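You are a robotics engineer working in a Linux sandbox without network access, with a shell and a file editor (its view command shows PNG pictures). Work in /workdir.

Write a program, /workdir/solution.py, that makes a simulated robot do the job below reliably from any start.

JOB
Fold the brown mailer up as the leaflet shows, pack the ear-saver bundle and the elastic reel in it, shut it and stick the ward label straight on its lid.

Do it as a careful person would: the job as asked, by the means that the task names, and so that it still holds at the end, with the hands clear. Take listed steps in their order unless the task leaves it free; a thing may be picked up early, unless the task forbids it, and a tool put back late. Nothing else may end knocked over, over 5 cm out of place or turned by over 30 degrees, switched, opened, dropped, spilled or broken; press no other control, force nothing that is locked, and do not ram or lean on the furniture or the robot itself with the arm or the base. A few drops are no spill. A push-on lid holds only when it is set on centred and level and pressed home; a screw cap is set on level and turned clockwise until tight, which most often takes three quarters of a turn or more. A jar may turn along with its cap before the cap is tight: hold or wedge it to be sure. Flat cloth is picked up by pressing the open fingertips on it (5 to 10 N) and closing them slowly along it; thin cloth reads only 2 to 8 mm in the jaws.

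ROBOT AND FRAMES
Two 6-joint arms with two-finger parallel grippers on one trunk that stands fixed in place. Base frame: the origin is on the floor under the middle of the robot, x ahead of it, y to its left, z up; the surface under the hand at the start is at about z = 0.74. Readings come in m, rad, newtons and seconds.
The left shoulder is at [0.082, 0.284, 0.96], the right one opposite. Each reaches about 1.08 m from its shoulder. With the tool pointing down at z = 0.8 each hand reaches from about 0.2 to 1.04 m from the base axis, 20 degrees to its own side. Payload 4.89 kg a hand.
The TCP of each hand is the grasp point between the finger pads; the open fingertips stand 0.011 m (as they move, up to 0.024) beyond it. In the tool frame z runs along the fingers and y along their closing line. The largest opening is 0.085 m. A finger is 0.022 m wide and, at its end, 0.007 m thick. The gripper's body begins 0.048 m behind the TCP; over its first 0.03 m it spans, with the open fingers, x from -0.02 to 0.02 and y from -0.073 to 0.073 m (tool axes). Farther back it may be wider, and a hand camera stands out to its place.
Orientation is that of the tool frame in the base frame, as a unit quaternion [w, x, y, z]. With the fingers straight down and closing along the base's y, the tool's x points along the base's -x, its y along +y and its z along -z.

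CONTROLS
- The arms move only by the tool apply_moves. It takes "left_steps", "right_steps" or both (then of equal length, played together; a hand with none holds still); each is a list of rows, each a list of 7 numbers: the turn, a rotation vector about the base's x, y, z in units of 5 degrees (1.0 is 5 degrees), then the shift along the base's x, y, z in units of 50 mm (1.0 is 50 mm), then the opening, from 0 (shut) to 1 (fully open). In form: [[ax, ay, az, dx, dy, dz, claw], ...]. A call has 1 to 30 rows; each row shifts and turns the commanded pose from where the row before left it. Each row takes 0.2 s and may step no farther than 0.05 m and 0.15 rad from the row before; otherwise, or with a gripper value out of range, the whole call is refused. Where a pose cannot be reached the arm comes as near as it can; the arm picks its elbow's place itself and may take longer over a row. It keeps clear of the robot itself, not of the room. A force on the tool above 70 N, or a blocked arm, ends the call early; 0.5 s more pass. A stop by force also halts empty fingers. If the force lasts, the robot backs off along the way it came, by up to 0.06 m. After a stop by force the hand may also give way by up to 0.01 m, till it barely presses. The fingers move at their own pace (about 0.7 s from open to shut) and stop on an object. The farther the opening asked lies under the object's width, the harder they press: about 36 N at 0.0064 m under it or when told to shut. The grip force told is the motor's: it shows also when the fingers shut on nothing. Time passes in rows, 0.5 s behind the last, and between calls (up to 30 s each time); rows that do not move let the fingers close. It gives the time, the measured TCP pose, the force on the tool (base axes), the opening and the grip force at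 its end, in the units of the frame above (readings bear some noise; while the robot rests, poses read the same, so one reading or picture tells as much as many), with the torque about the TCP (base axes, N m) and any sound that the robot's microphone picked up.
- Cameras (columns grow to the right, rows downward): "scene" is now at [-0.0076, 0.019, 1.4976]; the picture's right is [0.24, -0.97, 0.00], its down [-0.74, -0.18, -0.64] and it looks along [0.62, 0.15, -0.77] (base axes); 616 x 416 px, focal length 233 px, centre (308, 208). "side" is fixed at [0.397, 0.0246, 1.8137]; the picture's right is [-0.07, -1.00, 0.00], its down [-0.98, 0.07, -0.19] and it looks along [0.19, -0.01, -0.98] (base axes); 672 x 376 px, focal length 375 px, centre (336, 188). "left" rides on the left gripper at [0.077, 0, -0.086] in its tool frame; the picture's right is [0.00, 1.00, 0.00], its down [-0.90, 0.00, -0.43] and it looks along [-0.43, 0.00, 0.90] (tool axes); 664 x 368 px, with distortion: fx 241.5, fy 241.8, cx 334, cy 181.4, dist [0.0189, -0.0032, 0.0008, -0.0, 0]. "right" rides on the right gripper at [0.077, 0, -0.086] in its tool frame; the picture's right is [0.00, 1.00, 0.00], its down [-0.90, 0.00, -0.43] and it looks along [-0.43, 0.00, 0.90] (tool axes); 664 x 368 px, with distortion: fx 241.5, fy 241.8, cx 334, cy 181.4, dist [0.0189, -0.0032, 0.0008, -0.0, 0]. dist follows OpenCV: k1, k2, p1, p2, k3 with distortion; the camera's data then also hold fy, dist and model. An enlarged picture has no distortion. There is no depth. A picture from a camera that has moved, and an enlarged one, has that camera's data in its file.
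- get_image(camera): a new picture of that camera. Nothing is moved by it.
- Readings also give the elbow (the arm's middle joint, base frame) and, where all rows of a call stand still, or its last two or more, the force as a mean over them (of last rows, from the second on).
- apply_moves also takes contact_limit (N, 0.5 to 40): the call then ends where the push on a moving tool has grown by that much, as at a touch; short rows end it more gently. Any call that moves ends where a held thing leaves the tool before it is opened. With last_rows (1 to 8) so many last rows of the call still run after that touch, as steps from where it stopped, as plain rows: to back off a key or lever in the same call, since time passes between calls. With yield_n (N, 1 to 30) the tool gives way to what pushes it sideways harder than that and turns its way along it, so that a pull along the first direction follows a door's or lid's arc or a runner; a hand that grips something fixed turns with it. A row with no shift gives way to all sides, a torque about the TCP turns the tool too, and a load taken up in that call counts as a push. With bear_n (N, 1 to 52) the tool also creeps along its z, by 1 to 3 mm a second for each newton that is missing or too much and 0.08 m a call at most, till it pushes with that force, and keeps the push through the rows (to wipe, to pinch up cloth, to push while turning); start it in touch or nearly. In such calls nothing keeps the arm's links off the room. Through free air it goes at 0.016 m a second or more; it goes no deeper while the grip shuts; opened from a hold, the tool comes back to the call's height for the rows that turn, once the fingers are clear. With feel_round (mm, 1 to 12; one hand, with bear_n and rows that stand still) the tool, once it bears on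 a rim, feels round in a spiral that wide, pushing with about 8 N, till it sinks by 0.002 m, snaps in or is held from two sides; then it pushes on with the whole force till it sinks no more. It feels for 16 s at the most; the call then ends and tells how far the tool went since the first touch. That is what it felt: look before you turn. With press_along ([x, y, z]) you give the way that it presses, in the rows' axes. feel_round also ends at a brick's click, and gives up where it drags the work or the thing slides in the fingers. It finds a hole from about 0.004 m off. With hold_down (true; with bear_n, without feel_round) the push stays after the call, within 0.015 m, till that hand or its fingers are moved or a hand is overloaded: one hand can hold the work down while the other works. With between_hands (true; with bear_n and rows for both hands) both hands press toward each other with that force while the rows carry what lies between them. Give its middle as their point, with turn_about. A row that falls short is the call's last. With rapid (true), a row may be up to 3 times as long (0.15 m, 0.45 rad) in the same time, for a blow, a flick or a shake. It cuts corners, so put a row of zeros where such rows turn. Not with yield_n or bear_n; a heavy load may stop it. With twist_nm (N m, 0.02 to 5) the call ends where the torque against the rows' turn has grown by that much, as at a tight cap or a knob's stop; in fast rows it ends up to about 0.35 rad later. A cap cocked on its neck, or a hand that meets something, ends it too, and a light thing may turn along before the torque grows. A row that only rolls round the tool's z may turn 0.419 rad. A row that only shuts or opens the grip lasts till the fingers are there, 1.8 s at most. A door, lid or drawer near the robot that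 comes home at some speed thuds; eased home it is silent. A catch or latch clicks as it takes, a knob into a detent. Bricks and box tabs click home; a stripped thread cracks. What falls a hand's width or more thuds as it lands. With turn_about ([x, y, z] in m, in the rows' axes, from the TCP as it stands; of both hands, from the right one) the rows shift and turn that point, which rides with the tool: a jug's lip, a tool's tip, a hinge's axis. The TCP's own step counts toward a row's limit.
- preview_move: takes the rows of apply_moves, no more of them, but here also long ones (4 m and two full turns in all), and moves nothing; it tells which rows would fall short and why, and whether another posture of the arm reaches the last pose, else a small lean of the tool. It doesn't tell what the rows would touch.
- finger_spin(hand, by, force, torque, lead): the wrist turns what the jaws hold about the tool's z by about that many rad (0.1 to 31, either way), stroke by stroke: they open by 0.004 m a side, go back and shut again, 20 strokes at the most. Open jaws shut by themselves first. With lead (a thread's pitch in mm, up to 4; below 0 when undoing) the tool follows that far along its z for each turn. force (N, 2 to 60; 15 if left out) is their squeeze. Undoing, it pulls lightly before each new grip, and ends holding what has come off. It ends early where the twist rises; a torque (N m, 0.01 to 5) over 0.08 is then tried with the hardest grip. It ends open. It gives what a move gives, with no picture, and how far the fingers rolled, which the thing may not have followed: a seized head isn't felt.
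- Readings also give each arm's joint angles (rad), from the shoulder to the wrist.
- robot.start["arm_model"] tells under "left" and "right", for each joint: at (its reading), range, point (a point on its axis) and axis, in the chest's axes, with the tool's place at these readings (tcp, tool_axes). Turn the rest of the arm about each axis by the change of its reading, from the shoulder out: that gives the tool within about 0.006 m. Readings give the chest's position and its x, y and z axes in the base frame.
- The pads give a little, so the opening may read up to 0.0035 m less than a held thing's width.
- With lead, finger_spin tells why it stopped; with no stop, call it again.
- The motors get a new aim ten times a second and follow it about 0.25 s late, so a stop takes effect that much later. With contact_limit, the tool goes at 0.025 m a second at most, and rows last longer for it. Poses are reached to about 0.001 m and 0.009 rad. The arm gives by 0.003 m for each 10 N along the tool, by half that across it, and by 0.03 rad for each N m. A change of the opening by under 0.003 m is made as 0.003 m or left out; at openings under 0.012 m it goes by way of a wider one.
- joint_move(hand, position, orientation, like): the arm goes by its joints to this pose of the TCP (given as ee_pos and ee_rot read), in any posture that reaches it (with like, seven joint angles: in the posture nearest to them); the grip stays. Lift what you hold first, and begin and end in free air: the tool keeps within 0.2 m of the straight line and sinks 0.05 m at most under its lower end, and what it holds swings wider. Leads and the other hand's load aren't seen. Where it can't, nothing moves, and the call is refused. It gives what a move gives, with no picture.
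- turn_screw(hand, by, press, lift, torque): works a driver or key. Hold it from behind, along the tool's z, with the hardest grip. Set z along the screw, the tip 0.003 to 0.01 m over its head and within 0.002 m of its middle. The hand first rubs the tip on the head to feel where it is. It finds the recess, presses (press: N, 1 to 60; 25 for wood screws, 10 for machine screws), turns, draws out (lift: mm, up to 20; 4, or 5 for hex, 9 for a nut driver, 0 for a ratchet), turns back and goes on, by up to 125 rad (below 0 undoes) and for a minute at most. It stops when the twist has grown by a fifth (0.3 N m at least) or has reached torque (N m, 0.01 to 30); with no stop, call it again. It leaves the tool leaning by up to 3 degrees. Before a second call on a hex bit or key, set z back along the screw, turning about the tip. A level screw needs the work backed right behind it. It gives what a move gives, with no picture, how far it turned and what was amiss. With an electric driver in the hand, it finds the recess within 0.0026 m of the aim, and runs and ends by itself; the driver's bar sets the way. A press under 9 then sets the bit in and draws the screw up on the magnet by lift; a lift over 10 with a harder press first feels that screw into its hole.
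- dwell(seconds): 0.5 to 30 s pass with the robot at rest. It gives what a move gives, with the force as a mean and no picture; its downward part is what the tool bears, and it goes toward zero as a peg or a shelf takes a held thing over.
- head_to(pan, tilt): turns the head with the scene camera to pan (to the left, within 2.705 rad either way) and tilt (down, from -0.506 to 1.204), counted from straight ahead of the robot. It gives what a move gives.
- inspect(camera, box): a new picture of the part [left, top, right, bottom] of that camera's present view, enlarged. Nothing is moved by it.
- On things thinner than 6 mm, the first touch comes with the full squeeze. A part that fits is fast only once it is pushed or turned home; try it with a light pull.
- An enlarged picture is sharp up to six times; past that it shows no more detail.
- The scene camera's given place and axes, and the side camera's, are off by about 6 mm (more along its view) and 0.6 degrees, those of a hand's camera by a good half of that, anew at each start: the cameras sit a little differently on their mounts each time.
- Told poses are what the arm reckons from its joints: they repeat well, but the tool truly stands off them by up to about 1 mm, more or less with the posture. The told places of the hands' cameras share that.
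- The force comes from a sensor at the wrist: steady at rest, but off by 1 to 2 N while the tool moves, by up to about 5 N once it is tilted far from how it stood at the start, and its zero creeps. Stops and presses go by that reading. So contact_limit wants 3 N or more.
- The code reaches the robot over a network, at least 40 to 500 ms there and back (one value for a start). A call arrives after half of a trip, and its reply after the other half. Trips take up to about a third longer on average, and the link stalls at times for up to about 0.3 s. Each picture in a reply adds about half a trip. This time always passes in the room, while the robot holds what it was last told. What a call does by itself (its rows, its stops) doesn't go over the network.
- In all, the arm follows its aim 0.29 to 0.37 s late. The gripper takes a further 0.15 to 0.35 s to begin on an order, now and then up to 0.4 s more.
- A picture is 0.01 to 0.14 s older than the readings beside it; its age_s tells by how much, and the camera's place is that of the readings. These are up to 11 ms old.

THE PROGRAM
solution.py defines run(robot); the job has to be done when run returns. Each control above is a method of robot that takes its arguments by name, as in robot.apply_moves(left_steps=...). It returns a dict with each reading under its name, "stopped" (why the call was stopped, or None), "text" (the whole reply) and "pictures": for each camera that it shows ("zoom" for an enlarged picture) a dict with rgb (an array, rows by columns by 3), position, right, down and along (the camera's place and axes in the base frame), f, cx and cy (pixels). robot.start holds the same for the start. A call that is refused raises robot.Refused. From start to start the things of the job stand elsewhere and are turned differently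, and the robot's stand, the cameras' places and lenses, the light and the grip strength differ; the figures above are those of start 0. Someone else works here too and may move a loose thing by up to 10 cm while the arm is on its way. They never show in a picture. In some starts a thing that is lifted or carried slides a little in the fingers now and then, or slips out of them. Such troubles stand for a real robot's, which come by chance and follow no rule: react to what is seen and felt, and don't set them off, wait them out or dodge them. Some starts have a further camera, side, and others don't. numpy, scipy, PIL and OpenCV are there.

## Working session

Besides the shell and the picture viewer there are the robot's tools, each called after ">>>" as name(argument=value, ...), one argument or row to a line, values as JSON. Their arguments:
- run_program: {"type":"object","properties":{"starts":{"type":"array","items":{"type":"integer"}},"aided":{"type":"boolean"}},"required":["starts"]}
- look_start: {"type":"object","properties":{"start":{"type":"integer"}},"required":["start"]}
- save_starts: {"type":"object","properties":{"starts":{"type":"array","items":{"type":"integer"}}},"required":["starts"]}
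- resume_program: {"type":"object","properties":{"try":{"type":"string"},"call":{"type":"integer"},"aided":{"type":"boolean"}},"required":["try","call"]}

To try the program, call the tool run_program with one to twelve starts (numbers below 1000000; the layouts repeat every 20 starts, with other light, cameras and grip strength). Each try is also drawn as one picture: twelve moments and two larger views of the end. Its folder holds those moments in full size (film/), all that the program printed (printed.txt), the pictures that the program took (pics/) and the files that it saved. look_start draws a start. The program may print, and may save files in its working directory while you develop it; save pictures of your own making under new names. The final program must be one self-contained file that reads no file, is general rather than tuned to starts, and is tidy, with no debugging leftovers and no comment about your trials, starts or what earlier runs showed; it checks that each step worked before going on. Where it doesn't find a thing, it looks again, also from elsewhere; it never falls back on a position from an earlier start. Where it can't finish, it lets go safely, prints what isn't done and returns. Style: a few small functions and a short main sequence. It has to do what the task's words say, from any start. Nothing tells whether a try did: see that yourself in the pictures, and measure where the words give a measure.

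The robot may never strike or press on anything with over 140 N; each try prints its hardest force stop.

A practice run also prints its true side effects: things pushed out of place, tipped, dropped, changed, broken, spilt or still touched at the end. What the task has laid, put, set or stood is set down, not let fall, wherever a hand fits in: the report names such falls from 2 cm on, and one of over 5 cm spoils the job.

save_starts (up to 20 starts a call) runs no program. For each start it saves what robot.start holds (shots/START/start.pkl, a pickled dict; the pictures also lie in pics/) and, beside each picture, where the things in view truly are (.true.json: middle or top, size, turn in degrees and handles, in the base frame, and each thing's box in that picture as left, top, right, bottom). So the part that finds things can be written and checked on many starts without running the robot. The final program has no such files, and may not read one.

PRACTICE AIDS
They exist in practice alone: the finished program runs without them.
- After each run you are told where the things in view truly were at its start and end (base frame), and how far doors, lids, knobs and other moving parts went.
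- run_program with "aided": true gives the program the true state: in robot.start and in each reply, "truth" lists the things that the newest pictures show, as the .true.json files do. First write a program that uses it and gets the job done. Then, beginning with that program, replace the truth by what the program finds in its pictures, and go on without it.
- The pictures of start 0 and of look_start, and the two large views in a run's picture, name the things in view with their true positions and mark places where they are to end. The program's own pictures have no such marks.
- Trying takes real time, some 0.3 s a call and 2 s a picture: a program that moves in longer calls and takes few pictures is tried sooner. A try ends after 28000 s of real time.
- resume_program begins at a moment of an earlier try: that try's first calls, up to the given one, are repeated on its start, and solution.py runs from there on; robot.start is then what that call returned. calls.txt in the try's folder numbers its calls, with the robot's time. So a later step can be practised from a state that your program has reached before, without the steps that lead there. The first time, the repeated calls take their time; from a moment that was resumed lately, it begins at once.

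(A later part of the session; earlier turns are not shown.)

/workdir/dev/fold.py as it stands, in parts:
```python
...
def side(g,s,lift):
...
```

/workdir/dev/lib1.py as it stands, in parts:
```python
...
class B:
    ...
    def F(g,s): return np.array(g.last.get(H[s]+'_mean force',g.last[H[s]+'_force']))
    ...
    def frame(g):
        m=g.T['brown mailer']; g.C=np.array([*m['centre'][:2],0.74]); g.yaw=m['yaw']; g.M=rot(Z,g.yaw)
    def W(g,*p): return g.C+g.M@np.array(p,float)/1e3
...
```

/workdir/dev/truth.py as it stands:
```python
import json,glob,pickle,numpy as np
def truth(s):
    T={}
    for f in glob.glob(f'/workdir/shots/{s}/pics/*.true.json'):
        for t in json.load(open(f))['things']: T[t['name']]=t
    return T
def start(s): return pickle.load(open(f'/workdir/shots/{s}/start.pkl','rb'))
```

View /tmp/a.png

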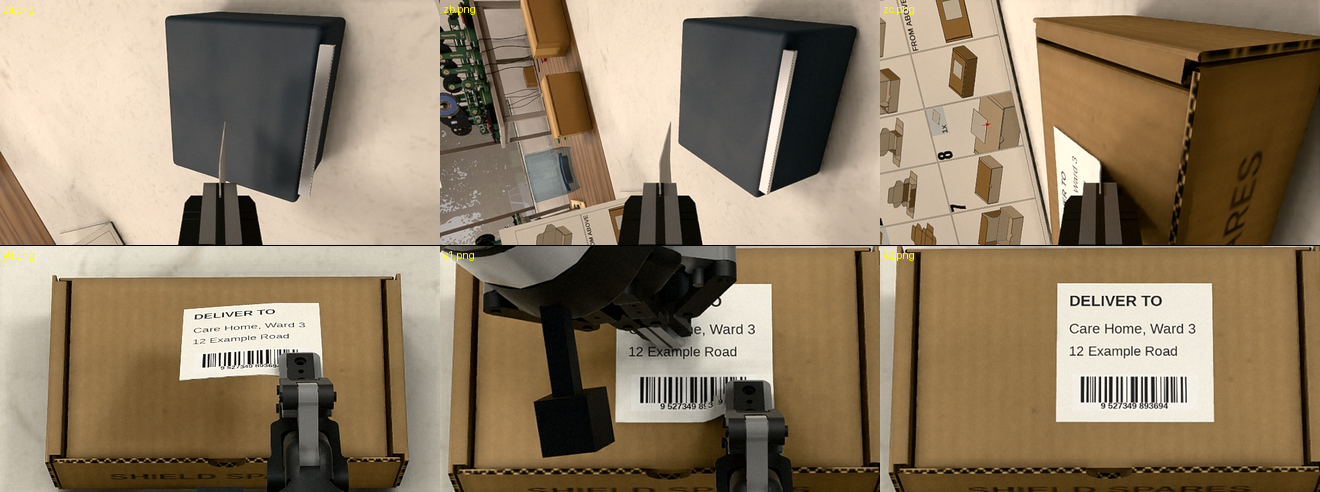

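```bash
cd /workdir
cat dev/lay.py; python dev/lay.py; python - <<'E'
import json,glob,pickle
import numpy as np
for k in range(20):
    T={}
    for f in glob.glob(f'/workdir/shots/{k}/pics/*.true.json'):
        for t in json.load(open(f))['things']: T[t['name']]=t
    m=T['brown mailer']; C=np.array(m['centre'][:2]); a=np.radians(m['yaw']); M=np.array([[np.cos(a),-np.sin(a)],[np.sin(a),np.cos(a)]])
    s=f"{k:2d} z{m['foot_top_z'][0]} ({C[0]:.2f},{C[1]:.2f},{m['yaw']:.0f})"
    for n in T:
        if n.startswith('brown') or n=='ward label': continue
        t=T[n]; s+=f" {n.split()[-1][:4]}({t['centre'][0]:.2f},{t['centre'][1]:.2f},{t.get('yaw',0):.0f})"
    print(s)
d=pickle.load(open('/workdir/shots/14/start.pkl','rb')); print(d.keys()); print(json.dumps(d['arm_model']['right']))
E
```

```text
import sys; sys.path.insert(0,'/workdir/dev')
from truth import *
import cv2
from PIL import Image
def top(c,s,x0=0.1,x1=1.3,y0=-0.95,y1=0.65,z=0.74):
    X,Y=np.meshgrid(np.arange(x1,x0,-1/s),np.arange(y1,y0,-1/s),indexing='ij')
    P=np.stack([X,Y,X*0+z],-1)-c['position']; d=P@np.array(c['along'])
    u=c['cx']+c['f']*(P@np.array(c['right']))/d; v=c['cy']+c['f']*(P@np.array(c['down']))/d
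    return cv2.remap(c['rgb'],u.astype('f'),v.astype('f'),cv2.INTER_LINEAR)
if __name__=='__main__':
  out=[];S=220
  for s in range(20):
    st=start(s); a=top(st['pictures']['side'],S); b=top(st['pictures']['scene'],S)
    m=a.sum(2)==0; a[m]=b[m]; T=truth(s)
    px=lambda p:(int((0.65-p[1])*S),int((1.3-p[0])*S))
    for n in('leaflet','label feeder','ear-saver bundle','elastic reel','brown mailer'):
        if n not in T: continue
        t=T[n]; c,k=np.cos(np.radians(t['yaw'])),np.sin(np.radians(t['yaw'])); w,h=t['size'][0]/2,t['size'][1]/2
        cv2.polylines(a,[np.array([px((t['centre'][0]+c*i*w-k*j*h,t['centre'][1]+k*i*w+c*j*h)) for i,j in((1,1),(1,-1),(-1,-1),(-1,1))])],True,(255,0,0))
    for x in np.arange(0.2,1.3,0.2):
        for y in np.arange(-0.8,0.65,0.2): cv2.circle(a,px((x,y)),2 if abs(y)<.01 and abs(x-.6)<.01 else 1,(0,0,255),-1)
    cv2.putText(a,str(s),(3,18),0,0.7,(255,255,0),2); out.append(a)
  Image.fromarray(np.vstack([np.hstack(out[i:i+5]) for i in range(0,20,5)])).save('/tmp/a.png')
 0 z0.74 (0.66,0.12,78) bund(0.43,0.42,24) reel(0.53,0.38,-62)
 1 z0.74 (0.61,-0.13,-45) bund(0.46,0.14,-53) reel(0.64,0.22,166)
 2 z0.74 (0.62,-0.04,25) bund(0.78,0.24,101) reel(0.63,0.30,-39) feed(0.78,-0.37,-116)
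 3 z0.74 (0.33,-0.40,-76) bund(0.30,-0.06,-128) reel(0.51,-0.08,-74) feed(0.54,-0.72,-54) leaf(0.78,-0.43,-92)
 4 z0.74 (0.66,0.11,-67) bund(0.42,0.27,-156) reel(0.52,0.42,-49)
 5 z0.74 (0.60,-0.02,-62) bund(0.41,0.18,-76) reel(0.50,0.27,144) cart(0.70,0.54,-45)
 6 z0.74 (0.49,-0.34,-83) bund(0.70,-0.01,-1) reel(0.58,-0.09,73) feed(0.61,-0.67,-111)
 7 z0.74 (0.70,-0.06,20) bund(0.41,0.15,-7) reel(0.70,0.30,-171) cart(0.81,0.51,-45)
 8 z0.74 (0.66,-0.01,-36) bund(0.50,0.34,109) reel(0.74,0.42,103)
 9 z0.74 (0.74,0.01,-57) bund(0.70,0.28,14) reel(0.58,0.33,-4)
10 z0.74 (0.57,-0.02,-17) bund(0.37,0.14,25) reel(0.43,0.28,69) feed(0.93,-0.25,-30) cart(0.70,0.47,-45)
11 z0.74 (0.41,-0.35,-150) bund(0.38,-0.08,-46) reel(0.52,-0.04,-13) feed(0.34,-0.71,-57)
12 z0.74 (0.42,-0.43,-103) bund(0.33,-0.11,51) reel(0.64,-0.16,-76) feed(0.51,-0.73,-76)
13 z0.74 (0.36,-0.42,-101) bund(0.28,-0.13,75) reel(0.44,-0.11,-175)
14 z0.74 (0.56,-0.00,-65) bund(0.59,0.30,50) reel(0.52,0.36,-49) cart(0.70,0.54,-45) leaf(0.92,0.24,-44)
15 z0.74 (0.70,-0.05,83) bund(0.59,0.21,-157) reel(0.45,0.22,-2) cart(0.73,0.44,-45)
16 z0.74 (0.60,-0.01,-34) bund(0.48,0.22,88) reel(0.65,0.33,51) cart(0.77,0.54,-45) leaf(0.96,0.28,-49)
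17 z0.74 (0.60,-0.08,-17) bund(0.39,0.08,46) reel(0.30,0.12,-177) cart(0.70,0.47,-45)
18 z0.74 (0.68,-0.14,-23) bund(0.41,0.13,115) reel(0.48,0.22,97)
19 z0.74 (0.59,-0.09,-51) bund(0.58,0.17,-131) reel(0.40,0.16,111) leaf(0.94,0.17,-43) cart(0.70,0.47,-45)
dict_keys(['stopped', 'text', 'time', 'left_ee_pos', 'left_ee_rot', 'left_force', 'left_ft_torque', 'left_width', 'left_grasp_force', 'left_joint angles', 'left_elbow', 'right_ee_pos', 'right_ee_rot', 'right_force', 'right_ft_torque', 'right_width', 'right_grasp_force', 'right_joint angles', 'right_elbow', 'chest position', 'chest axes', 'head pan, tilt', 'pictures', 'arm_model'])
{"at": [0.24539, 0.08796, 0.0, 1.62909, 1.71548, 1.57132, 0.24522], "range": [[-2.96706, 2.96706], [-1.65806, 1.95477], [0.0, 0.0], [0.03491, 2.86234], [-1.15192, 4.76475], [-2.96706, 2.96706], [-3.05433, 3.05433]], "point": [[0.06, -0.42, 0.0], [0.0265, -0.2861, 0.0], [0.0265, -0.2861, 0.0], [0.0945, -0.4041, 0.4234], [0.4707, -0.3099, 0.3663], [0.4398, -0.1867, 0.3663], [0.5367, -0.1625, 0.2661]], "axis": [[0.0, 0.0, 1.0], [-0.2429, 0.97, 0.0], [0.0, 0.0, 0.0], [-0.2429, 0.97, 0.0], [0.2429, -0.97, 0.0], [-0.97, -0.2429, 0.0015], [-0.0013, -0.0009, -1.0]], "slides": [false, false, false, false, false, false, false], "tcp": [0.5365, -0.1627, 0.1241], "tool_axes": [[-1.0, -0.0001, 0.0013], [-0.0001, 1.0, -0.0009], [-0.0013, -0.0009, -1.0]]}
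```

View /tmp/a.png

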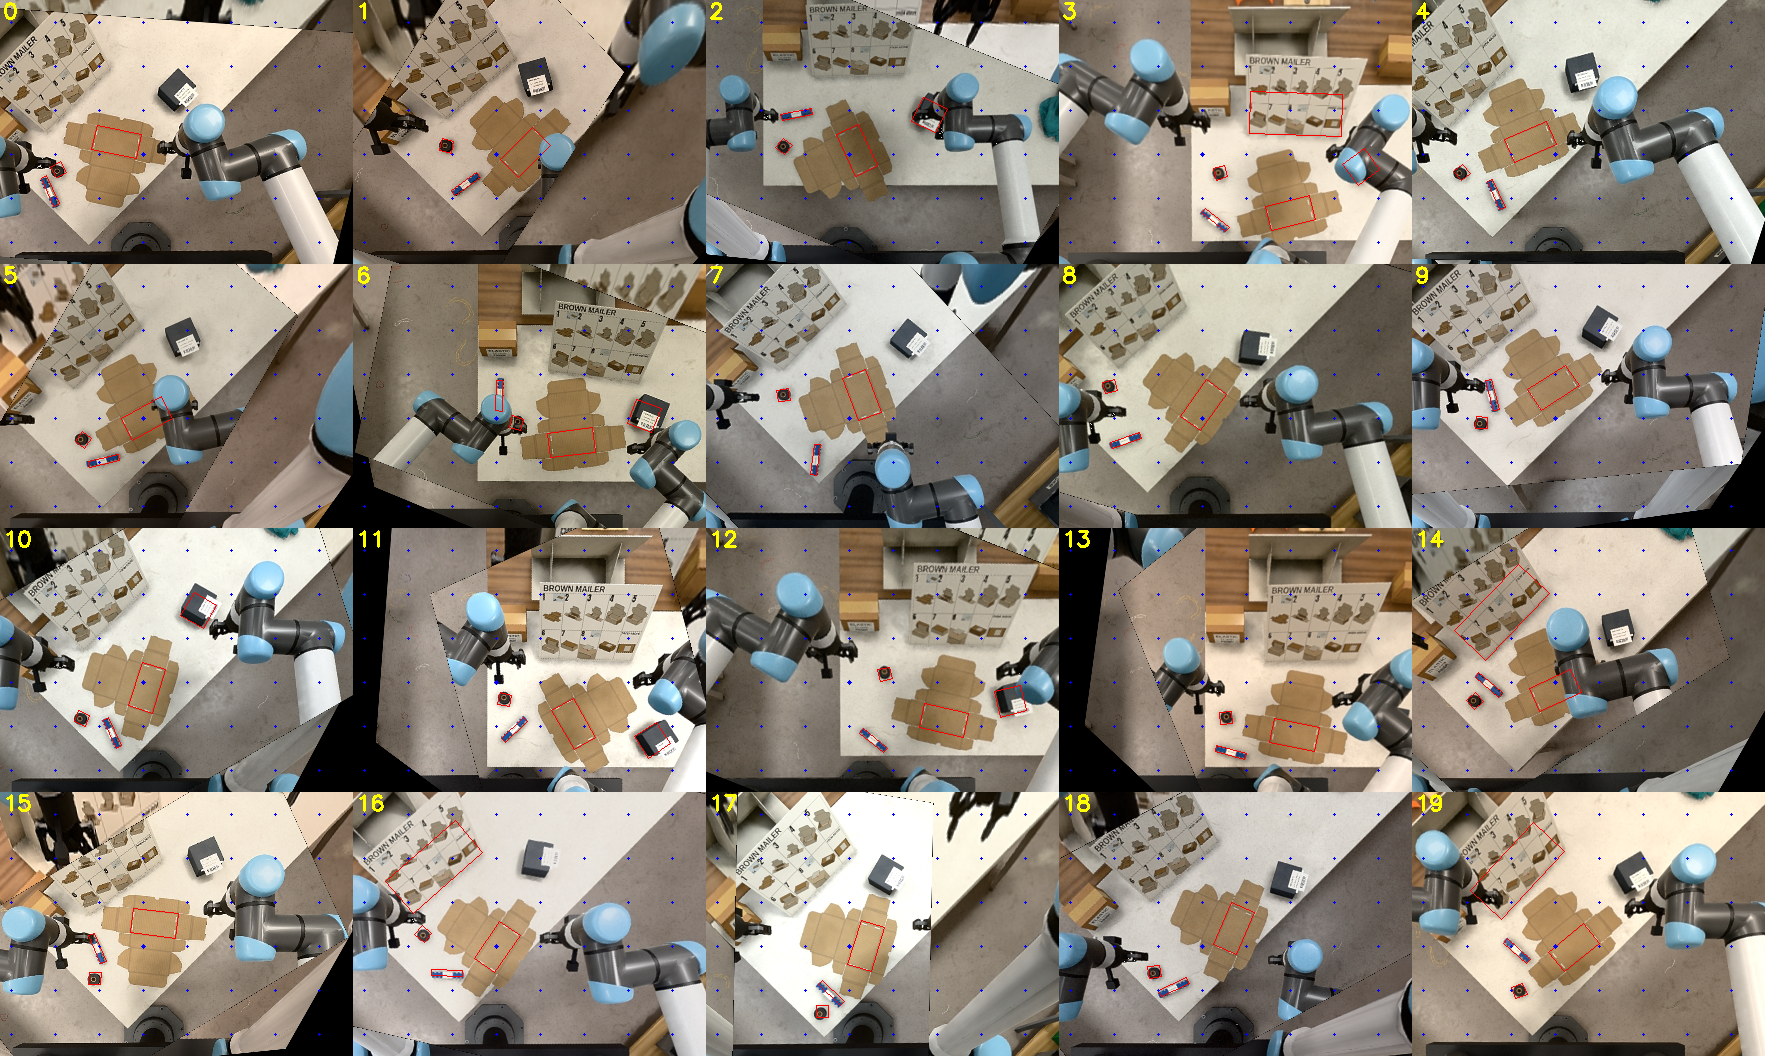

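```bash
cd /workdir
python - <<'E'
import pickle,numpy as np,json
np.set_printoptions(precision=3,suppress=True,linewidth=200)
for k in (0,3,6,14):
    d=pickle.load(open(f'/workdir/shots/{k}/start.pkl','rb'))
    print(k,d['left_ee_pos'],d['right_ee_pos'],d['head pan, tilt'],d['chest position'],d['pictures']['scene']['position'],d['pictures']['scene']['f'],d['pictures']['scene']['rgb'].shape)
m=d['arm_model']['left']; print(json.dumps(m))
print({k:(v if k!='rgb' else v.shape) for k,v in d['pictures']['left'].items()})
print({k:(v if k!='rgb' else v.shape) for k,v in d['pictures']['scene'].items()})
for k in range(20):
    d=pickle.load(open(f'/workdir/shots/{k}/start.pkl','rb')); print(k,np.array(d['left_ee_pos']),np.array(d['right_ee_pos']),d['head pan, tilt'],end=' | ' if k%2==0 else '\n')
E
grep -h -a -i "preview" runs/*/calls.txt | head -3
```

```text
0 [0.514, 0.3576, 1.0235] [0.5497, -0.1088, 1.0654] [0.237, 0.873] [0.0002, 0.0002, 0.96] [-0.008  0.019  1.498] 232.6 (416, 616, 3)
3 [0.5594, -0.0405, 1.0591] [0.4829, -0.5522, 1.0065] [-0.654, 0.991] [0.0002, -0.0, 0.96] [-0.028 -0.045  1.488] 245.6 (416, 616, 3)
6 [0.469, -0.071, 1.0482] [0.4, -0.5524, 1.0636] [-0.393, 0.88] [-0.0001, -0.0, 0.9601] [-0.012 -0.031  1.497] 290.3 (416, 616, 3)
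14 [0.6547, 0.4302, 1.0086] [0.5365, -0.1625, 1.0842] [0.14, 0.909] [-0.0, 0.0, 0.9599] [-0.008  0.011  1.495] 242.6 (416, 616, 3)
{"at": [-0.244, 0.25377, 0.0, 1.63014, 1.88338, 1.57149, -0.24417], "range": [[-2.96706, 2.96706], [-1.65806, 1.95477], [0.0, 0.0], [0.03491, 2.86234], [-1.15192, 4.76475], [-2.96706, 2.96706], [-3.05433, 3.05433]], "point": [[0.06, 0.42, 0.0], [0.0933, 0.2861, 0.0], [0.0933, 0.2861, 0.0], [0.1652, 0.439, 0.4114], [0.5271, 0.5291, 0.2907], [0.5578, 0.4058, 0.2907], [0.6548, 0.43, 0.1906]], "axis": [[0.0, 0.0, -1.0], [-0.2415, 0.9704, 0.0], [0.0, 0.0, 0.0], [-0.2415, 0.9704, 0.0], [0.2415, -0.9704, 0.0], [0.9704, 0.2415, -0.0004], [0.0006, -0.0005, 1.0]], "slides": [false, false, false, false, false, false, false], "tcp": [0.6547, 0.4301, 0.0486], "tool_axes": [[-1.0, 0.0002, 0.0006], [0.0002, 1.0, 0.0005], [-0.0006, 0.0005, -1.0]]}
{'position': array([0.578, 0.431, 1.094]), 'right': array([0.001, 1.   , 0.001]), 'down': array([ 0.903, -0.001,  0.43 ]), 'along': array([ 0.43 ,  0.001, -0.903]), 'f': 241.5, 'cx': 334.0, 'cy': 181.4, 'fy': 241.8, 'dist': array([ 0.019, -0.003,  0.001, -0.   ,  0.   ]), 'model': 'radial', 'age_s': 0.048, 'rgb': (368, 664, 3)}
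{'position': array([-0.008,  0.011,  1.495]), 'right': array([ 0.14, -0.99,  0.  ]), 'down': array([-0.781, -0.11 , -0.614]), 'along': array([ 0.608,  0.086, -0.789]), 'f': 242.6, 'cx': 308.0, 'cy': 208.0, 'age_s': 0.028, 'rgb': (416, 616, 3)}
0 [0.514 0.358 1.024] [ 0.55  -0.109  1.065] [0.237, 0.873] | 1 [0.626 0.154 1.062] [ 0.519 -0.298  0.982] [-0.049, 0.86]
2 [0.677 0.334 1.01 ] [ 0.671 -0.275  1.034] [-0.101, 0.836] | 3 [ 0.559 -0.041  1.059] [ 0.483 -0.552  1.006] [-0.654, 0.991]
4 [0.58  0.391 0.988] [ 0.55  -0.106  1.042] [0.143, 0.881] | 5 [0.566 0.338 1.052] [ 0.612 -0.159  1.006] [0.023, 0.895]
6 [ 0.469 -0.071  1.048] [ 0.4   -0.552  1.064] [-0.393, 0.88] | 7 [0.688 0.328 1.008] [ 0.532 -0.176  1.027] [-0.026, 0.892]
8 [0.587 0.315 1.051] [ 0.612 -0.181  1.07 ] [0.115, 0.852] | 9 [0.666 0.285 1.   ] [ 0.695 -0.238  1.   ] [0.138, 0.759]
10 [0.583 0.241 1.037] [ 0.698 -0.323  1.011] [0.086, 0.927] | 11 [ 0.555 -0.079  1.025] [ 0.491 -0.567  1.021] [-0.637, 0.997]
12 [ 0.559 -0.027  1.071] [ 0.514 -0.593  1.039] [-0.855, 0.981] | 13 [ 0.471 -0.058  0.989] [ 0.415 -0.537  1.054] [-0.754, 0.974]
14 [0.655 0.43  1.009] [ 0.536 -0.163  1.084] [0.14, 0.909] | 15 [0.591 0.195 1.01 ] [ 0.661 -0.295  1.085] [0.103, 0.848]
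16 [0.661 0.31  1.018] [ 0.593 -0.183  1.05 ] [0.131, 0.845] | 17 [0.63  0.239 1.066] [ 0.645 -0.332  1.041] [-0.185, 0.956]
18 [0.537 0.161 1.053] [ 0.529 -0.361  1.019] [-0.141, 0.888] | 19 [0.666 0.229 1.031] [ 0.633 -0.29   1.043] [-0.066, 0.895]
```

View /workdir/shots/3/pics/000_scene.png

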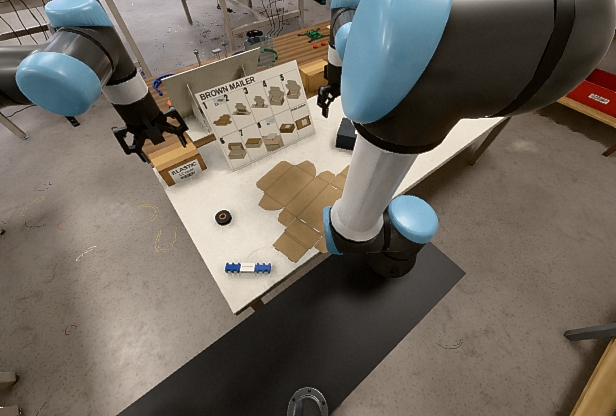

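```bash
cd /workdir/dev; cat > p0_base.py <<'E'
"""Fold a roll-end mailer, pack it, shut it and label it, with two arms.

Lengths are in mm and angles in degrees. Most moves are written in the mailer's frame: the origin lies under
the middle of its floor, x runs to its right along the front wall, y toward the lid and z up from the table.
"""
from collections import namedtuple

import cv2
import numpy as np
from scipy import ndimage, optimize
from scipy.spatial.transform import Rotation

LEFT, RIGHT = -1, 1
NAME = {LEFT: 'left', RIGHT: 'right'}
X, Y, Z = np.eye(3)


class Failed(Exception):
    """A step did not work."""


# ---------------------------------------------------------------- geometry

def cos_sin(angle):
    return np.cos(np.radians(angle)), np.sin(np.radians(angle))


def unit(v):
    v = np.asarray(v, float)
    return v / np.linalg.norm(v, axis=-1, keepdims=True)


def turn(axis, angle):
    return Rotation.from_rotvec(np.multiply.outer(np.radians(angle), unit(axis))).as_matrix()


def wrap(angle, period=360):
    return (angle + period / 2) % period - period / 2


def lean(x=0, y=0):
    """The direction from the fingertips to the wrist, leaning by these angles toward x and y."""
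    return unit([np.tan(np.radians(x)), np.tan(np.radians(y)), 1])


def finger_reach(width):
    """How far the fingertips stand beyond the TCP at this opening."""
    return np.sqrt(57.5 ** 2 - (width / 2 - 5.7) ** 2) - 33.2


class Pose(namedtuple('Pose', 'p R width')):
    """The TCP's place, the tool's axes and the opening of a hand."""

    def by(self, x=0, y=0, z=0, width=None):
        return Pose(self.p + (x, y, z), self.R, self.width if width is None else width)

    def above(self, height, width=None):
        return self.by(z=max(0, height - self.tip[2]), width=width)

    @property
    def tip(self):
        return self.p + self.R[..., 2] * finger_reach(self.width)


def tip_at(point, up, camera, width=0, finger=None):
    """The pose with the fingertips' middle at point, the wrist toward up and the camera toward camera.

    With finger, a direction, point is the inner edge of the fingertip on that side."""
    z = -unit(up)
    x = unit(camera - z * np.dot(camera, z))
    y = np.cross(z, x)
    aside = 0 if finger is None else np.sign(y @ finger) * width / 2
    return Pose(np.asarray(point, float) - z * finger_reach(width) - y * aside, np.c_[x, y, z], width)


class Frame:
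    """A place and a turn on the table."""

    def __init__(self, x, y, yaw, z):
        self.origin, self.yaw, self.R = np.array([x, y, z], float), yaw, turn(Z, yaw)

    @property
    def place(self):
        return np.array([*self.origin[:2], self.yaw])

    def to_base(self, points):
        return self.origin + np.asarray(points, float) @ self.R.T

    def from_base(self, points):
        return (points - self.origin) @ self.R

    def pose_to_base(self, pose):
        return Pose(self.to_base(pose.p), self.R @ pose.R, pose.width)

    def pose_from_base(self, pose):
        return Pose(self.from_base(pose.p), self.R.T @ pose.R, pose.width)


# ---------------------------------------------------------------- the arms

UPPER_ARM, FOREARM, WRIST_ASIDE, WRIST_LINK, WRIST_TO_TCP = 425, 392, 134, 100, 242
Posture = namedtuple('Posture', 'balls radii span roll')


def posture(hand, shoulder, p, R):
    """The arm for TCP poses in the base frame: balls that cover it, the span from its shoulder to its
    wrist and the angle of its last joint."""
    z = R[..., 2]
    wrist = p - WRIST_TO_TCP * z
    flat = (wrist - shoulder)[..., :2]
    aside = np.arcsin(np.minimum(1, WRIST_ASIDE / np.linalg.norm(flat, axis=-1)))
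    pan = np.arctan2(flat[..., 1], flat[..., 0]) - hand * aside
    out = np.stack([np.cos(pan), np.sin(pan), 0 * pan], -1)
    inward = hand * np.cross(Z, out)
    link = unit(np.cross(z, np.cross(Z, out)))
    end = wrist - WRIST_LINK * link - WRIST_ASIDE * inward
    span = np.linalg.norm(end - shoulder, axis=-1)
    along = unit(end - shoulder)
    part = np.clip((UPPER_ARM ** 2 - FOREARM ** 2 + span ** 2) / (2 * span), -UPPER_ARM, UPPER_ARM)[..., None]
    elbow = shoulder + part * along + np.sqrt(UPPER_ARM ** 2 - part ** 2) * np.cross(along, np.cross(Z, out))
    roll = np.degrees(np.arctan2(-(R[..., 1] * link).sum(-1), -(R[..., 0] * link).sum(-1)))
    rods = [(p - 30 * z - 42 * R[..., 1], p - 30 * z + 42 * R[..., 1], 3, 20),
            (p - 64 * z - 45 * R[..., 1], p - 64 * z + 45 * R[..., 1], 2, 22),
            (p - 96 * z + 80 * R[..., 0], p, 1, 28),
            (p - 105 * z, wrist - 25 * z, 4, 42),
            (end + WRIST_ASIDE * inward - 25 * link, end - 20 * inward, 3, 45),
            (end, elbow, 7, 45),
            (elbow + 138 * inward, shoulder + 138 * inward, 7, 62),
            (shoulder + 0 * p, shoulder - 120 * Z + 0 * p, 2, 70)]
    balls = [a + (b - a) * t for a, b, n, _ in rods for t in np.linspace(0, 1, n)]
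    return Posture(np.stack(balls, -2), np.array([r for _, _, n, r in rods for _ in range(n)]), span, roll)


def gap_between(balls, radii, others, other_radii):
    distance = np.linalg.norm(balls[..., :, None, :] - others[..., None, :, :], axis=-1)
    return (distance - radii[:, None] - other_radii).min((-2, -1))


class Arms:
    """Moves the hands through poses given in the present frame."""

    def __init__(self, robot):
        self.robot, self.reply = robot, robot.start
        self.frame = Frame(0, 0, 0, 740)
        chest = np.array(robot.start['chest position'])
        self.shoulder = {h: (chest + robot.start['arm_model'][NAME[h]]['point'][0]) * 1000 for h in NAME}
        self.aims = {h: self.measured(h) for h in NAME}

    def measured(self, hand):
        w, x, y, z = self.reply[NAME[hand] + '_ee_rot']
        return Pose(np.array(self.reply[NAME[hand] + '_ee_pos']) * 1000, Rotation.from_quat([x, y, z, w]).as_matrix(),
                    float(np.clip(self.reply[NAME[hand] + '_width'] * 1000, 0, 85)))

    def pose(self, hand):
        return self.frame.pose_from_base(self.measured(hand))

    def aim(self, hand):
        return self.frame.pose_from_base(self.aims[hand])

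    def force(self, hand):
        return np.array(self.reply.get(NAME[hand] + '_mean force', self.reply[NAME[hand] + '_force'])) @ self.frame.R

    def posture(self, hand, pose):
        pose = self.frame.pose_to_base(pose)
        return posture(hand, self.shoulder[hand], pose.p, pose.R)

    def settle(self, hand):
        self.aims[hand] = self.measured(hand)._replace(width=self.aims[hand].width)

    def wait(self, seconds):
        self.reply = self.robot.dwell(seconds=seconds)

    def rows(self, hand, path):
        return [[*map(float, Rotation.from_matrix(b.R @ a.R.T).as_rotvec(degrees=True) / 5),
                 *map(float, (b.p - a.p) / 50), float(b.width / 85)] for a, b in zip([self.aims[hand]] + path, path)]

    def interpolate(self, hand, poses, step):
        path = [self.aims[hand]]
        for b in map(self.frame.pose_to_base, poses):
            a = path[-1]
            spin = Rotation.from_matrix(b.R @ a.R.T).as_rotvec()
            count = int(np.ceil(max(0.1, np.linalg.norm(b.p - a.p) / step, np.linalg.norm(spin) / 0.14) - 1e-6))
            path += [Pose(a.p + (b.p - a.p) * t, Rotation.from_rotvec(spin * t).as_matrix() @ a.R, b.width)
                     for t in np.arange(1, count + 1) / count]
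        return path[1:]

    def move_both(self, ways, step=45, **options):
        """Moves hands through their poses, by at most step a row. Returns why the move stopped early, if it did."""
        paths = {h: self.interpolate(h, poses, step) for h, poses in ways.items()}
        count = max(map(len, paths.values()))
        paths = {h: path + path[-1:] * (count - len(path)) for h, path in paths.items()}
        for first in range(0, count, 30):
            part = {h: path[first:first + 30] for h, path in paths.items()}
            self.reply = self.robot.apply_moves(**{NAME[h] + '_steps': self.rows(h, part[h]) for h in part}, **options)
            self.aims.update({h: part[h][-1] for h in part})
            stopped = self.reply['stopped']
            short = any(np.linalg.norm(self.measured(h).p - self.aims[h].p) > 30 for h in part)
            if stopped or short:
                for h in part:
                    self.settle(h)
                if not stopped or 'passed its limit' in stopped or 'blocked' in stopped:
                    raise Failed('the arm did not get there: ' + (stopped or 'out of reach'))
                return stopped
        return None

    def move(self, hand, poses, step=45, **options):
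        return self.move_both({hand: poses}, step, **options)

    def fly(self, hand, poses, step=45):
        """A move through free air, after which the hand's aim is where it stands."""
        self.move(hand, poses, step)
        self.settle(hand)

    def travel(self, hand, goal, height):
        """Rises to this height, goes over the goal without winding the wrist past its stop, and sinks to it."""
        start = self.aim(hand).above(height)
        over = goal.above(height)
        rolls = [self.posture(hand, p).roll for p in (start, over)]
        way = [start.by(width=goal.width)]
        if abs(rolls[1] - rolls[0]) > 90:
            middle = tip_at((start.tip + over.tip) / 2, -start.R[:, 2] - over.R[:, 2], start.R[:, 0], goal.width)
            way.append(middle._replace(R=middle.R @ turn(Z, np.mean(rolls) - self.posture(hand, middle).roll)))
        self.fly(hand, [start] + way + [over, goal])


E
python - <<'E'
exec(open('/workdir/dev/p0_base.py').read())
import pickle
np.set_printoptions(precision=1,suppress=True,linewidth=200)
class R: pass
for k in (0,3):
    R.start=pickle.load(open(f'/workdir/shots/{k}/start.pkl','rb')); a=Arms(R)
    for h in NAME:
        P=a.posture(h,a.pose(h)); print(P.balls[19],np.array(R.start[NAME[h]+'_elbow'])*1000,P.span,P.roll,np.degrees(R.start[NAME[h]+'_joint angles'][-1]))
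        q=a.pose(h); print(a.posture(h,q._replace(R=q.R@turn(Z,20))).roll)
E
```

```text
[  24.5  414.4 1383.5] [  24.9  407.1 1383. ] 455.14368920144443 -9.164436367377911 -9.224620501606255
-29.16443636737791
[ 134.6 -394.2 1377.6] [ 132.  -388.  1378.1] 580.0364039196116 -18.77844837137098 18.907607239317166
-38.77844837137097
[ 211.   328.3 1346.6] [ 207.  322. 1347.] 660.6752678450116 31.311561651841572 31.28349561414295
11.311561651841574
[  22.3 -393.5 1382.5] [  26.  -388.  1383.2] 432.4370625781699 34.978436843077986 -34.89312972346713
14.97843684307799
```

```bash
cd /workdir/dev; sed -i 's/turn(Z, np.mean(rolls) - self.posture(hand, middle).roll)/turn(Z, self.posture(hand, middle).roll - np.mean(rolls))/' p0_base.py
cat > s1.py <<'E'
import pickle,os
START=int(os.getcwd().split('start')[-1].split('_')[0])
def run(robot):
    a=Arms(robot); out=[]; T={}
    def shot(cam,tag):
        r=robot.get_image(camera=cam); out.append((tag,cam,r['pictures'][cam],{h:tuple(a.measured(h)) for h in NAME}))
        for t in r.get('truth') or []: T[t['name']]=t
    c=(a.pose(LEFT).tip+a.pose(RIGHT).tip)/2
    def park(h,z): return tip_at((np.clip(c[0]-120,380,520),c[1]-h*270,z),Z,-X,85)
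    a.move_both({h:[a.aim(h).above(400),park(h,480)] for h in NAME})
    for cam in('left','right','scene'): shot(cam,'survey')
    m=T['brown mailer']; F=Frame(m['centre'][0]*1e3,m['centre'][1]*1e3,m['yaw'],740); mid=F.to_base((0,60,0))-(0,0,740)
    for h in NAME:
        home=unit((a.shoulder[h]-mid)*(1,1,0))
        a.fly(-h,[park(-h,400).by(y=h*90)])
        for roll,z in((0,330),(75,200),(-75,260)):
            d=turn(Z,roll)@home
            try: a.travel(h,tip_at(mid+z*Z+d*(0.27*(z+100)-77),Z,d,85),z); shot(NAME[h],'cal')
            except Failed as e: print(e,a.reply['text'][:300])
        a.travel(h,park(h,400),400)
    pickle.dump(dict(views=out,truth=T,start={k:v for k,v in robot.start.items() if k!='pictures'}),open('views.pkl','wb'))
    if START%20==3:
        rng=np.random.default_rng(0); P=[]
        def rnd(h,ctr,rad,ln):
            up=lean(*rng.uniform(-ln,ln,2)); p=np.array([*(ctr+rng.uniform(-rad,rad,2)),rng.uniform(5,150)])
            q=tip_at(p,up,-X); r=a.posture(h,q).roll; return q._replace(R=q.R@turn(Z,r-rng.uniform(-110,110)))
        for i in range(150):
            if i<70: W={RIGHT:rnd(RIGHT,np.array([340,-400]),130,50)}
            elif i<90: W={LEFT:rnd(LEFT,np.array([330,-280]),90,30)}
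            else:
                ctr=np.array([560,0]) if i%2 else np.array([450,-250]); W={h:rnd(h,ctr-(0,h*70),110,30) for h in NAME}
            rows={NAME[h]+'_steps':a.rows(h,[a.frame.pose_to_base(q.above(300)),a.frame.pose_to_base(q)]) for h,q in W.items()}
            try: t=robot.preview_move(**rows)['text']
            except Exception as e: t='REFUSED '+str(e)
            P.append(({h:tuple(a.frame.pose_to_base(W[h])) if h in W else tuple(a.aims[h]) for h in NAME},t))
        pickle.dump(P,open('probe.pkl','wb'))
E
./mk p0_base.py s1.py
```

```text
(no output)
```

>>> run_program(
  starts=[23,35,37,22],
  aided=true,
)

```text
start 23: the program crashed; ended at 17 s after 12 calls; force stops 0; side effects: none; picture: runs/040_start23/film.png
truly, at the start (base frame, m): brown mailer middle [0.332, -0.404, 0.741], turned -76.0 degrees; ear-saver bundle middle [0.3, -0.061, 0.749], turned -128.0 degrees; brown mailer inside top [0.336, -0.403, 0.743], turned -76.0 degrees; elastic reel middle [0.514, -0.084, 0.749], turned -74.0 degrees; ward label middle [0.501, -0.752, 0.815], turned -54.0 degrees; brown mailer right inner wall middle [0.383, -0.602, 0.741], turned to 0.0 degrees (shut 90.0, open 0.0); brown mailer right wall top middle [0.374, -0.569, 0.741], turned to 0.0 degrees (shut 90.0, open 0.0); label feeder middle [0.54, -0.724, 0.777], turned -54.0 degrees; brown mailer right back ear middle [0.447, -0.504, 0.741], turned to 0.0 degrees (shut 90.0, open 0.0); brown mailer right outer wall middle [0.365, -0.535, 0.741], turned to -0.0 degrees (shut 90.0, open 0.0); brown mailer right lid wing middle [0.53, -0.472, 0.741], turned to 0.0 degrees (shut 90.0, open 0.0); brown mailer right front ear middle [0.279, -0.547, 0.741],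 turned to -0.0 degrees (shut 90.0, open 0.0); brown mailer back wall middle [0.417, -0.382, 0.741], turned to -0.0 degrees (shut 90.0, open 0.0); brown mailer left lid wing middle [0.473, -0.249, 0.741], turned to 0.0 degrees (shut 90.0, open 0.0); brown mailer lid middle [0.501, -0.361, 0.741], turned to -0.0 degrees (shut 90.0, open 0.0); brown mailer left back ear middle [0.385, -0.261, 0.741], turned to 0.0 degrees (shut 90.0, open 0.0)
truly, at the end (base frame, m): brown mailer middle [0.332, -0.404, 0.741], turned -76.0 degrees; ear-saver bundle middle [0.3, -0.061, 0.749], turned -128.0 degrees; brown mailer inside top [0.336, -0.403, 0.743], turned -76.0 degrees; elastic reel middle [0.514, -0.084, 0.749], turned -74.0 degrees; ward label middle [0.501, -0.752, 0.815], turned -54.0 degrees; brown mailer back wall middle [0.417, -0.382, 0.741], turned to -0.0 degrees (shut 90.0, open 0.0); brown mailer lid middle [0.501, -0.361, 0.741], turned to -0.0 degrees (shut 90.0, open 0.0); brown mailer left back ear middle [0.385, -0.261, 0.741], turned to 0.0 degrees (shut 90.0, open 0.0); brown mailer right back ear middle [0.447, -0.504, 0.741], turned to 0.0 degrees (shut 90.0, open 0.0); brown mailer left lid wing middle [0.473, -0.249, 0.741], turned to 0.0 degrees (shut 90.0, open 0.0); brown mailer left outer wall middle [0.298, -0.273, 0.741], turned to -0.0 degrees (shut 90.0, open 0.0); brown mailer right lid wing middle [0.53, -0.472, 0.741], turned to 0.0 degrees (shut 90.0, open 0.0); brown mailer right outer wall middle [0.365, -0.535, 0.741], turned to -0.0 degrees (shut 90.0, open 0.0); brown mailer front wall middle [0.247, -0.426, 0.741], turned to 0.0 degrees (shut 90.0, open 0.0); brown mailer tuck flap middle [0.581, -0.34, 0.741], turned to -0.0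 degrees (shut 90.0, open 0.0); brown mailer left wall top middle [0.29, -0.239, 0.741], turned to 0.0 degrees (shut 90.0, open 0.0)
truly, parts that move: brown mailer right inner wall turns from 90 (shut) to 0 (open) degrees: 0 at the start, 0 to 0 on the way, 0 at the end; brown mailer right wall top turns from 90 (shut) to 0 (open) degrees: 0 at the start, 0 to 0 on the way, 0 at the end; brown mailer right back ear turns from 90 (shut) to 0 (open) degrees: 0 at the start, 0 to 0 on the way, 0 at the end; brown mailer right outer wall turns from 90 (shut) to 0 (open) degrees: -0 at the start, -0 to -0 on the way, -0 at the end; brown mailer right lid wing turns from 90 (shut) to 0 (open) degrees: 0 at the start, 0 to 0 on the way, 0 at the end; brown mailer right front ear turns from 90 (shut) to 0 (open) degrees: -0 at the start, -0 to -0 on the way, -0 at the end; brown mailer back wall turns from 90 (shut) to 0 (open) degrees: -0 at the start, -0 to -0 on the way, -0 at the end; brown mailer left lid wing turns from 90 (shut) to 0 (open) degrees: 0 at the start, 0 to 0 on the way, 0 at the end
Traceback (most recent call last):
  File "solution.py", line 245, in run
    a.travel(h,park(h,400),400)
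    ~~~~~~~~^^^^^^^^^^^^^^^^^^^
  File "solution.py", line 223, in travel
    self.fly(hand, [start] + way + [over, goal])
    ~~~~~~~~^^^^^^^^^^^^^^^^^^^^^^^^^^^^^^^^^^^^
  File "solution.py", line 211, in fly
    self.move(hand, poses, step)
    ~~~~~~~~~^^^^^^^^^^^^^^^^^^^
  File "solution.py", line 207, in move
    return self.move_both({hand: poses}, step, **options)
           ~~~~~~~~~~~~~~^^^^^^^^^^^^^^^^^^^^^^^^^^^^^^^^
  File "solution.py", line 202, in move_both
    raise Failed('the arm did not get there: ' + (stopped or 'out of reach'))
<run_path>.Failed: the arm did not get there: out of reach

start 35: the program ran to its end; ended at 39 s after 20 calls; force stops 0; side effects: none; picture: runs/040_start35/film.png
truly, at the start (base frame, m): brown mailer middle [0.704, -0.053, 0.741], turned 83.0 degrees; ear-saver bundle middle [0.589, 0.207, 0.749], turned -157.0 degrees; brown mailer inside top [0.7, -0.053, 0.743], turned 83.0 degrees; elastic reel middle [0.453, 0.218, 0.749], turned -2.0 degrees; ward label middle [0.937, -0.301, 0.815], turned -67.0 degrees; brown mailer right inner wall middle [0.728, 0.149, 0.741], turned to 0.0 degrees (shut 90.0, open 0.0); small stock carton middle [0.735, 0.438, 0.785], turned -45.0 degrees; brown mailer right wall top middle [0.724, 0.115, 0.741], turned to 0.0 degrees (shut 90.0, open 0.0); brown mailer right back ear middle [0.633, 0.081, 0.741], turned to 0.0 degrees (shut 90.0, open 0.0); brown mailer right outer wall middle [0.72, 0.081, 0.741], turned to -0.0 degrees (shut 90.0, open 0.0); brown mailer right lid wing middle [0.544, 0.082, 0.741], turned to 0.0 degrees (shut 90.0, open 0.0); brown mailer left back ear middle [0.602, -0.167, 0.741], turned to 0.0 degrees (shut 90.0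, open 0.0); brown mailer left lid wing middle [0.516, -0.147, 0.741], turned to 0.0 degrees (shut 90.0, open 0.0); brown mailer left wall top middle [0.683, -0.222, 0.741], turned to 0.0 degrees (shut 90.0, open 0.0); brown mailer left inner wall middle [0.679, -0.256, 0.741], turned to 0.0 degrees (shut 90.0, open 0.0); brown mailer right front ear middle [0.805, 0.06, 0.741], turned to -0.0 degrees (shut 90.0, open 0.0)
truly, at the end (base frame, m): brown mailer middle [0.704, -0.053, 0.741], turned 83.0 degrees; ear-saver bundle middle [0.589, 0.207, 0.749], turned -157.0 degrees; brown mailer inside top [0.7, -0.053, 0.743], turned 83.0 degrees; elastic reel middle [0.453, 0.218, 0.749], turned -2.0 degrees; ward label middle [0.937, -0.301, 0.815], turned -67.0 degrees; brown mailer left lid wing middle [0.516, -0.147, 0.741], turned to 0.0 degrees (shut 90.0, open 0.0); brown mailer left back ear middle [0.602, -0.167, 0.741], turned to 0.0 degrees (shut 90.0, open 0.0); small stock carton middle [0.735, 0.438, 0.785], turned -45.0 degrees
truly, parts that move: brown mailer right inner wall turns from 90 (shut) to 0 (open) degrees: 0 at the start, 0 to 0 on the way, 0 at the end; brown mailer right wall top turns from 90 (shut) to 0 (open) degrees: 0 at the start, 0 to 0 on the way, 0 at the end; brown mailer right back ear turns from 90 (shut) to 0 (open) degrees: 0 at the start, 0 to 0 on the way, 0 at the end; brown mailer right outer wall turns from 90 (shut) to 0 (open) degrees: -0 at the start, -0 to -0 on the way, -0 at the end; brown mailer right lid wing turns from 90 (shut) to 0 (open) degrees: 0 at the start, 0 to 0 on the way, 0 at the end; brown mailer left back ear turns from 90 (shut) to 0 (open) degrees: 0 at the start, 0 to 0 on the way, 0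 at the end; brown mailer left lid wing turns from 90 (shut) to 0 (open) degrees: 0 at the start, 0 to 0 on the way, 0 at the end; brown mailer left wall top turns from 90 (shut) to 0 (open) degrees: 0 at the start, 0 to 0 on the way, 0 at the end

start 37: the program ran to its end; ended at 40 s after 20 calls; force stops 0; side effects: none; picture: runs/040_start37/film.png
truly, at the start (base frame, m): brown mailer middle [0.6, -0.079, 0.741], turned -17.0 degrees; ear-saver bundle middle [0.386, 0.08, 0.749], turned 46.0 degrees; brown mailer inside top [0.601, -0.075, 0.743], turned -17.0 degrees; elastic reel middle [0.302, 0.121, 0.749], turned -177.0 degrees; ward label middle [0.881, -0.221, 0.815], turned -31.0 degrees; brown mailer right front ear middle [0.694, -0.199, 0.741], turned to -0.0 degrees (shut 90.0, open 0.0); brown mailer left lid wing middle [0.541, 0.122, 0.741], turned to 0.0 degrees (shut 90.0, open 0.0); label feeder middle [0.906, -0.18, 0.777], turned -31.0 degrees; brown mailer front wall middle [0.574, -0.163, 0.741], turned to 0.0 degrees (shut 90.0, open 0.0); brown mailer right inner wall middle [0.795, -0.139, 0.741], turned to 0.0 degrees (shut 90.0, open 0.0); brown mailer right wall top middle [0.762, -0.129, 0.741], turned to 0.0 degrees (shut 90.0, open 0.0); brown mailer right outer wall middle [0.729, -0.119, 0.741], turned to -0.0 degrees (shut 90.0, open 0.0); brown mailer tuck flap middle [0.676, 0.167, 0.741], turned to -0.0 degrees (shut 90.0, open 0.0); brown mailer left back ear middle [0.506, 0.04, 0.741], turned to 0.0 degrees (shut 90.0, open 0.0); brown mailer lid middle [0.651, 0.087, 0.741], turned to -0.0 degrees (shut 90.0, open 0.0); brown mailer back wall middle [0.626, 0.005, 0.741], turned to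 -0.0 degrees (shut 90.0, open 0.0)
truly, at the end (base frame, m): brown mailer middle [0.6, -0.079, 0.741], turned -17.0 degrees; ear-saver bundle middle [0.386, 0.08, 0.749], turned 46.0 degrees; brown mailer inside top [0.601, -0.075, 0.743], turned -17.0 degrees; elastic reel middle [0.302, 0.121, 0.749], turned -177.0 degrees; ward label middle [0.881, -0.221, 0.815], turned -31.0 degrees; brown mailer left lid wing middle [0.541, 0.122, 0.741], turned to 0.0 degrees (shut 90.0, open 0.0)
truly, parts that move: brown mailer right front ear turns from 90 (shut) to 0 (open) degrees: -0 at the start, -0 to -0 on the way, -0 at the end; brown mailer left lid wing turns from 90 (shut) to 0 (open) degrees: 0 at the start, 0 to 0 on the way, 0 at the end; brown mailer front wall turns from 90 (shut) to 0 (open) degrees: 0 at the start, 0 to 0 on the way, 0 at the end; brown mailer right inner wall turns from 90 (shut) to 0 (open) degrees: 0 at the start, 0 to 0 on the way, 0 at the end; brown mailer right wall top turns from 90 (shut) to 0 (open) degrees: 0 at the start, 0 to 0 on the way, 0 at the end; brown mailer right outer wall turns from 90 (shut) to 0 (open) degrees: -0 at the start, -0 to -0 on the way, -0 at the end; brown mailer tuck flap turns from 90 (shut) to 0 (open) degrees: -0 at the start, -0 to -0 on the way, -0 at the end; brown mailer left back ear turns from 90 (shut) to 0 (open) degrees: 0 at the start, 0 to 0 on the way, 0 at the end

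start 22: the program ran to its end; ended at 38 s after 20 calls; force stops 0; side effects: none; picture: runs/040_start22/film.png
truly, at the start (base frame, m): brown mailer middle [0.617, -0.036, 0.741], turned 25.0 degrees; ear-saver bundle middle [0.781, 0.238, 0.749], turned 101.0 degrees; brown mailer inside top [0.616, -0.032, 0.743], turned 25.0 degrees; elastic reel middle [0.634, 0.296, 0.749], turned -39.0 degrees; ward label middle [0.732, -0.345, 0.815], turned -116.0 degrees; brown mailer left front ear middle [0.54, -0.167, 0.741], turned to -0.0 degrees (shut 90.0, open 0.0); brown mailer front wall middle [0.654, -0.116, 0.741], turned to 0.0 degrees (shut 90.0, open 0.0); brown mailer tuck flap middle [0.51, 0.198, 0.741], turned to -0.0 degrees (shut 90.0, open 0.0); label feeder middle [0.776, -0.366, 0.777], turned -116.0 degrees; brown mailer lid middle [0.545, 0.123, 0.741], turned to -0.0 degrees (shut 90.0, open 0.0); brown mailer left outer wall middle [0.495, -0.092, 0.741], turned to -0.0 degrees (shut 90.0, open 0.0); brown mailer right lid wing middle [0.649, 0.171, 0.741], turned to 0.0 degrees (shut 90.0, open 0.0); brown mailer left wall top middle [0.463, -0.107, 0.741], turned to -0.0 degrees (shut 90.0, open 0.0); brown mailer left lid wing middle [0.44, 0.075, 0.741], turned to 0.0 degrees (shut 90.0, open 0.0); brown mailer right front ear middle [0.767, -0.063, 0.741], turned to -0.0 degrees (shut 90.0, open 0.0); brown mailer back wall middle [0.581, 0.044, 0.741], turned to -0.0 degrees (shut 90.0, open 0.0)
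truly, at the end (base frame, m): brown mailer middle [0.617, -0.036, 0.741], turned 25.0 degrees; ear-saver bundle middle [0.781, 0.238, 0.749], turned 101.0 degrees; brown mailer inside top [0.616, -0.032, 0.743], turned 25.0 degrees; elastic reel middle [0.634, 0.296, 0.749], turned -39.0 degrees; ward label middle [0.732, -0.345, 0.815], turned -116.0 degrees; brown mailer left front ear middle [0.54, -0.167, 0.741], turned to -0.0 degrees (shut 90.0, open 0.0); brown mailer tuck flap middle [0.51, 0.198, 0.741], turned to -0.0 degrees (shut 90.0, open 0.0); brown mailer left inner wall middle [0.432, -0.121, 0.741], turned to -0.0 degrees (shut 90.0, open 0.0); brown mailer left wall top middle [0.463, -0.107, 0.741], turned to -0.0 degrees (shut 90.0, open 0.0)
truly, parts that move: brown mailer left front ear turns from 90 (shut) to 0 (open) degrees: -0 at the start, -0 to -0 on the way, -0 at the end; brown mailer front wall turns from 90 (shut) to 0 (open) degrees: 0 at the start, 0 to 0 on the way, 0 at the end; brown mailer tuck flap turns from 90 (shut) to 0 (open) degrees: -0 at the start, -0 to -0 on the way, -0 at the end; brown mailer lid turns from 90 (shut) to 0 (open) degrees: -0 at the start, -0 to -0 on the way, -0 at the end; brown mailer left outer wall turns from 90 (shut) to 0 (open) degrees: -0 at the start, -0 to -0 on the way, -0 at the end; brown mailer right lid wing turns from 90 (shut) to 0 (open) degrees: 0 at the start, 0 to 0 on the way, 0 at the end; brown mailer left wall top turns from 90 (shut) to 0 (open) degrees: -0 at the start, -0 to -0 on the way, -0 at the end; brown mailer left lid wing turns from 90 (shut) to 0 (open) degrees: 0 at the start, 0 to 0 on the way, 0 at the end
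```

```bash
cd /workdir; cat runs/040_start23/printed.txt | head -8 | cut -c1-600; cd dev; python - <<'E'
s=open('s1.py').read()
s=s.replace("""            try: a.travel(h,tip_at(mid+z*Z+d*(0.27*(z+100)-77),Z,d,85),z); shot(NAME[h],'cal')
""","""            try: a.travel(h,tip_at(mid+z*Z+d*(0.27*(z+100)-77)+(60,130*(h<0),0),Z,d,85),z); shot(NAME[h],'cal')
""").replace("        a.travel(h,park(h,400),400)\n","""        try: a.travel(h,park(h,400),400)
        except Failed as e: print(e,a.reply['text'][:300])
""")
open('s1.py','w').write(s)
E
./mk p0_base.py s1.py
```

```text
Traceback (most recent call last):
  File "solution.py", line 245, in run
    a.travel(h,park(h,400),400)
    ~~~~~~~~^^^^^^^^^^^^^^^^^^^
```

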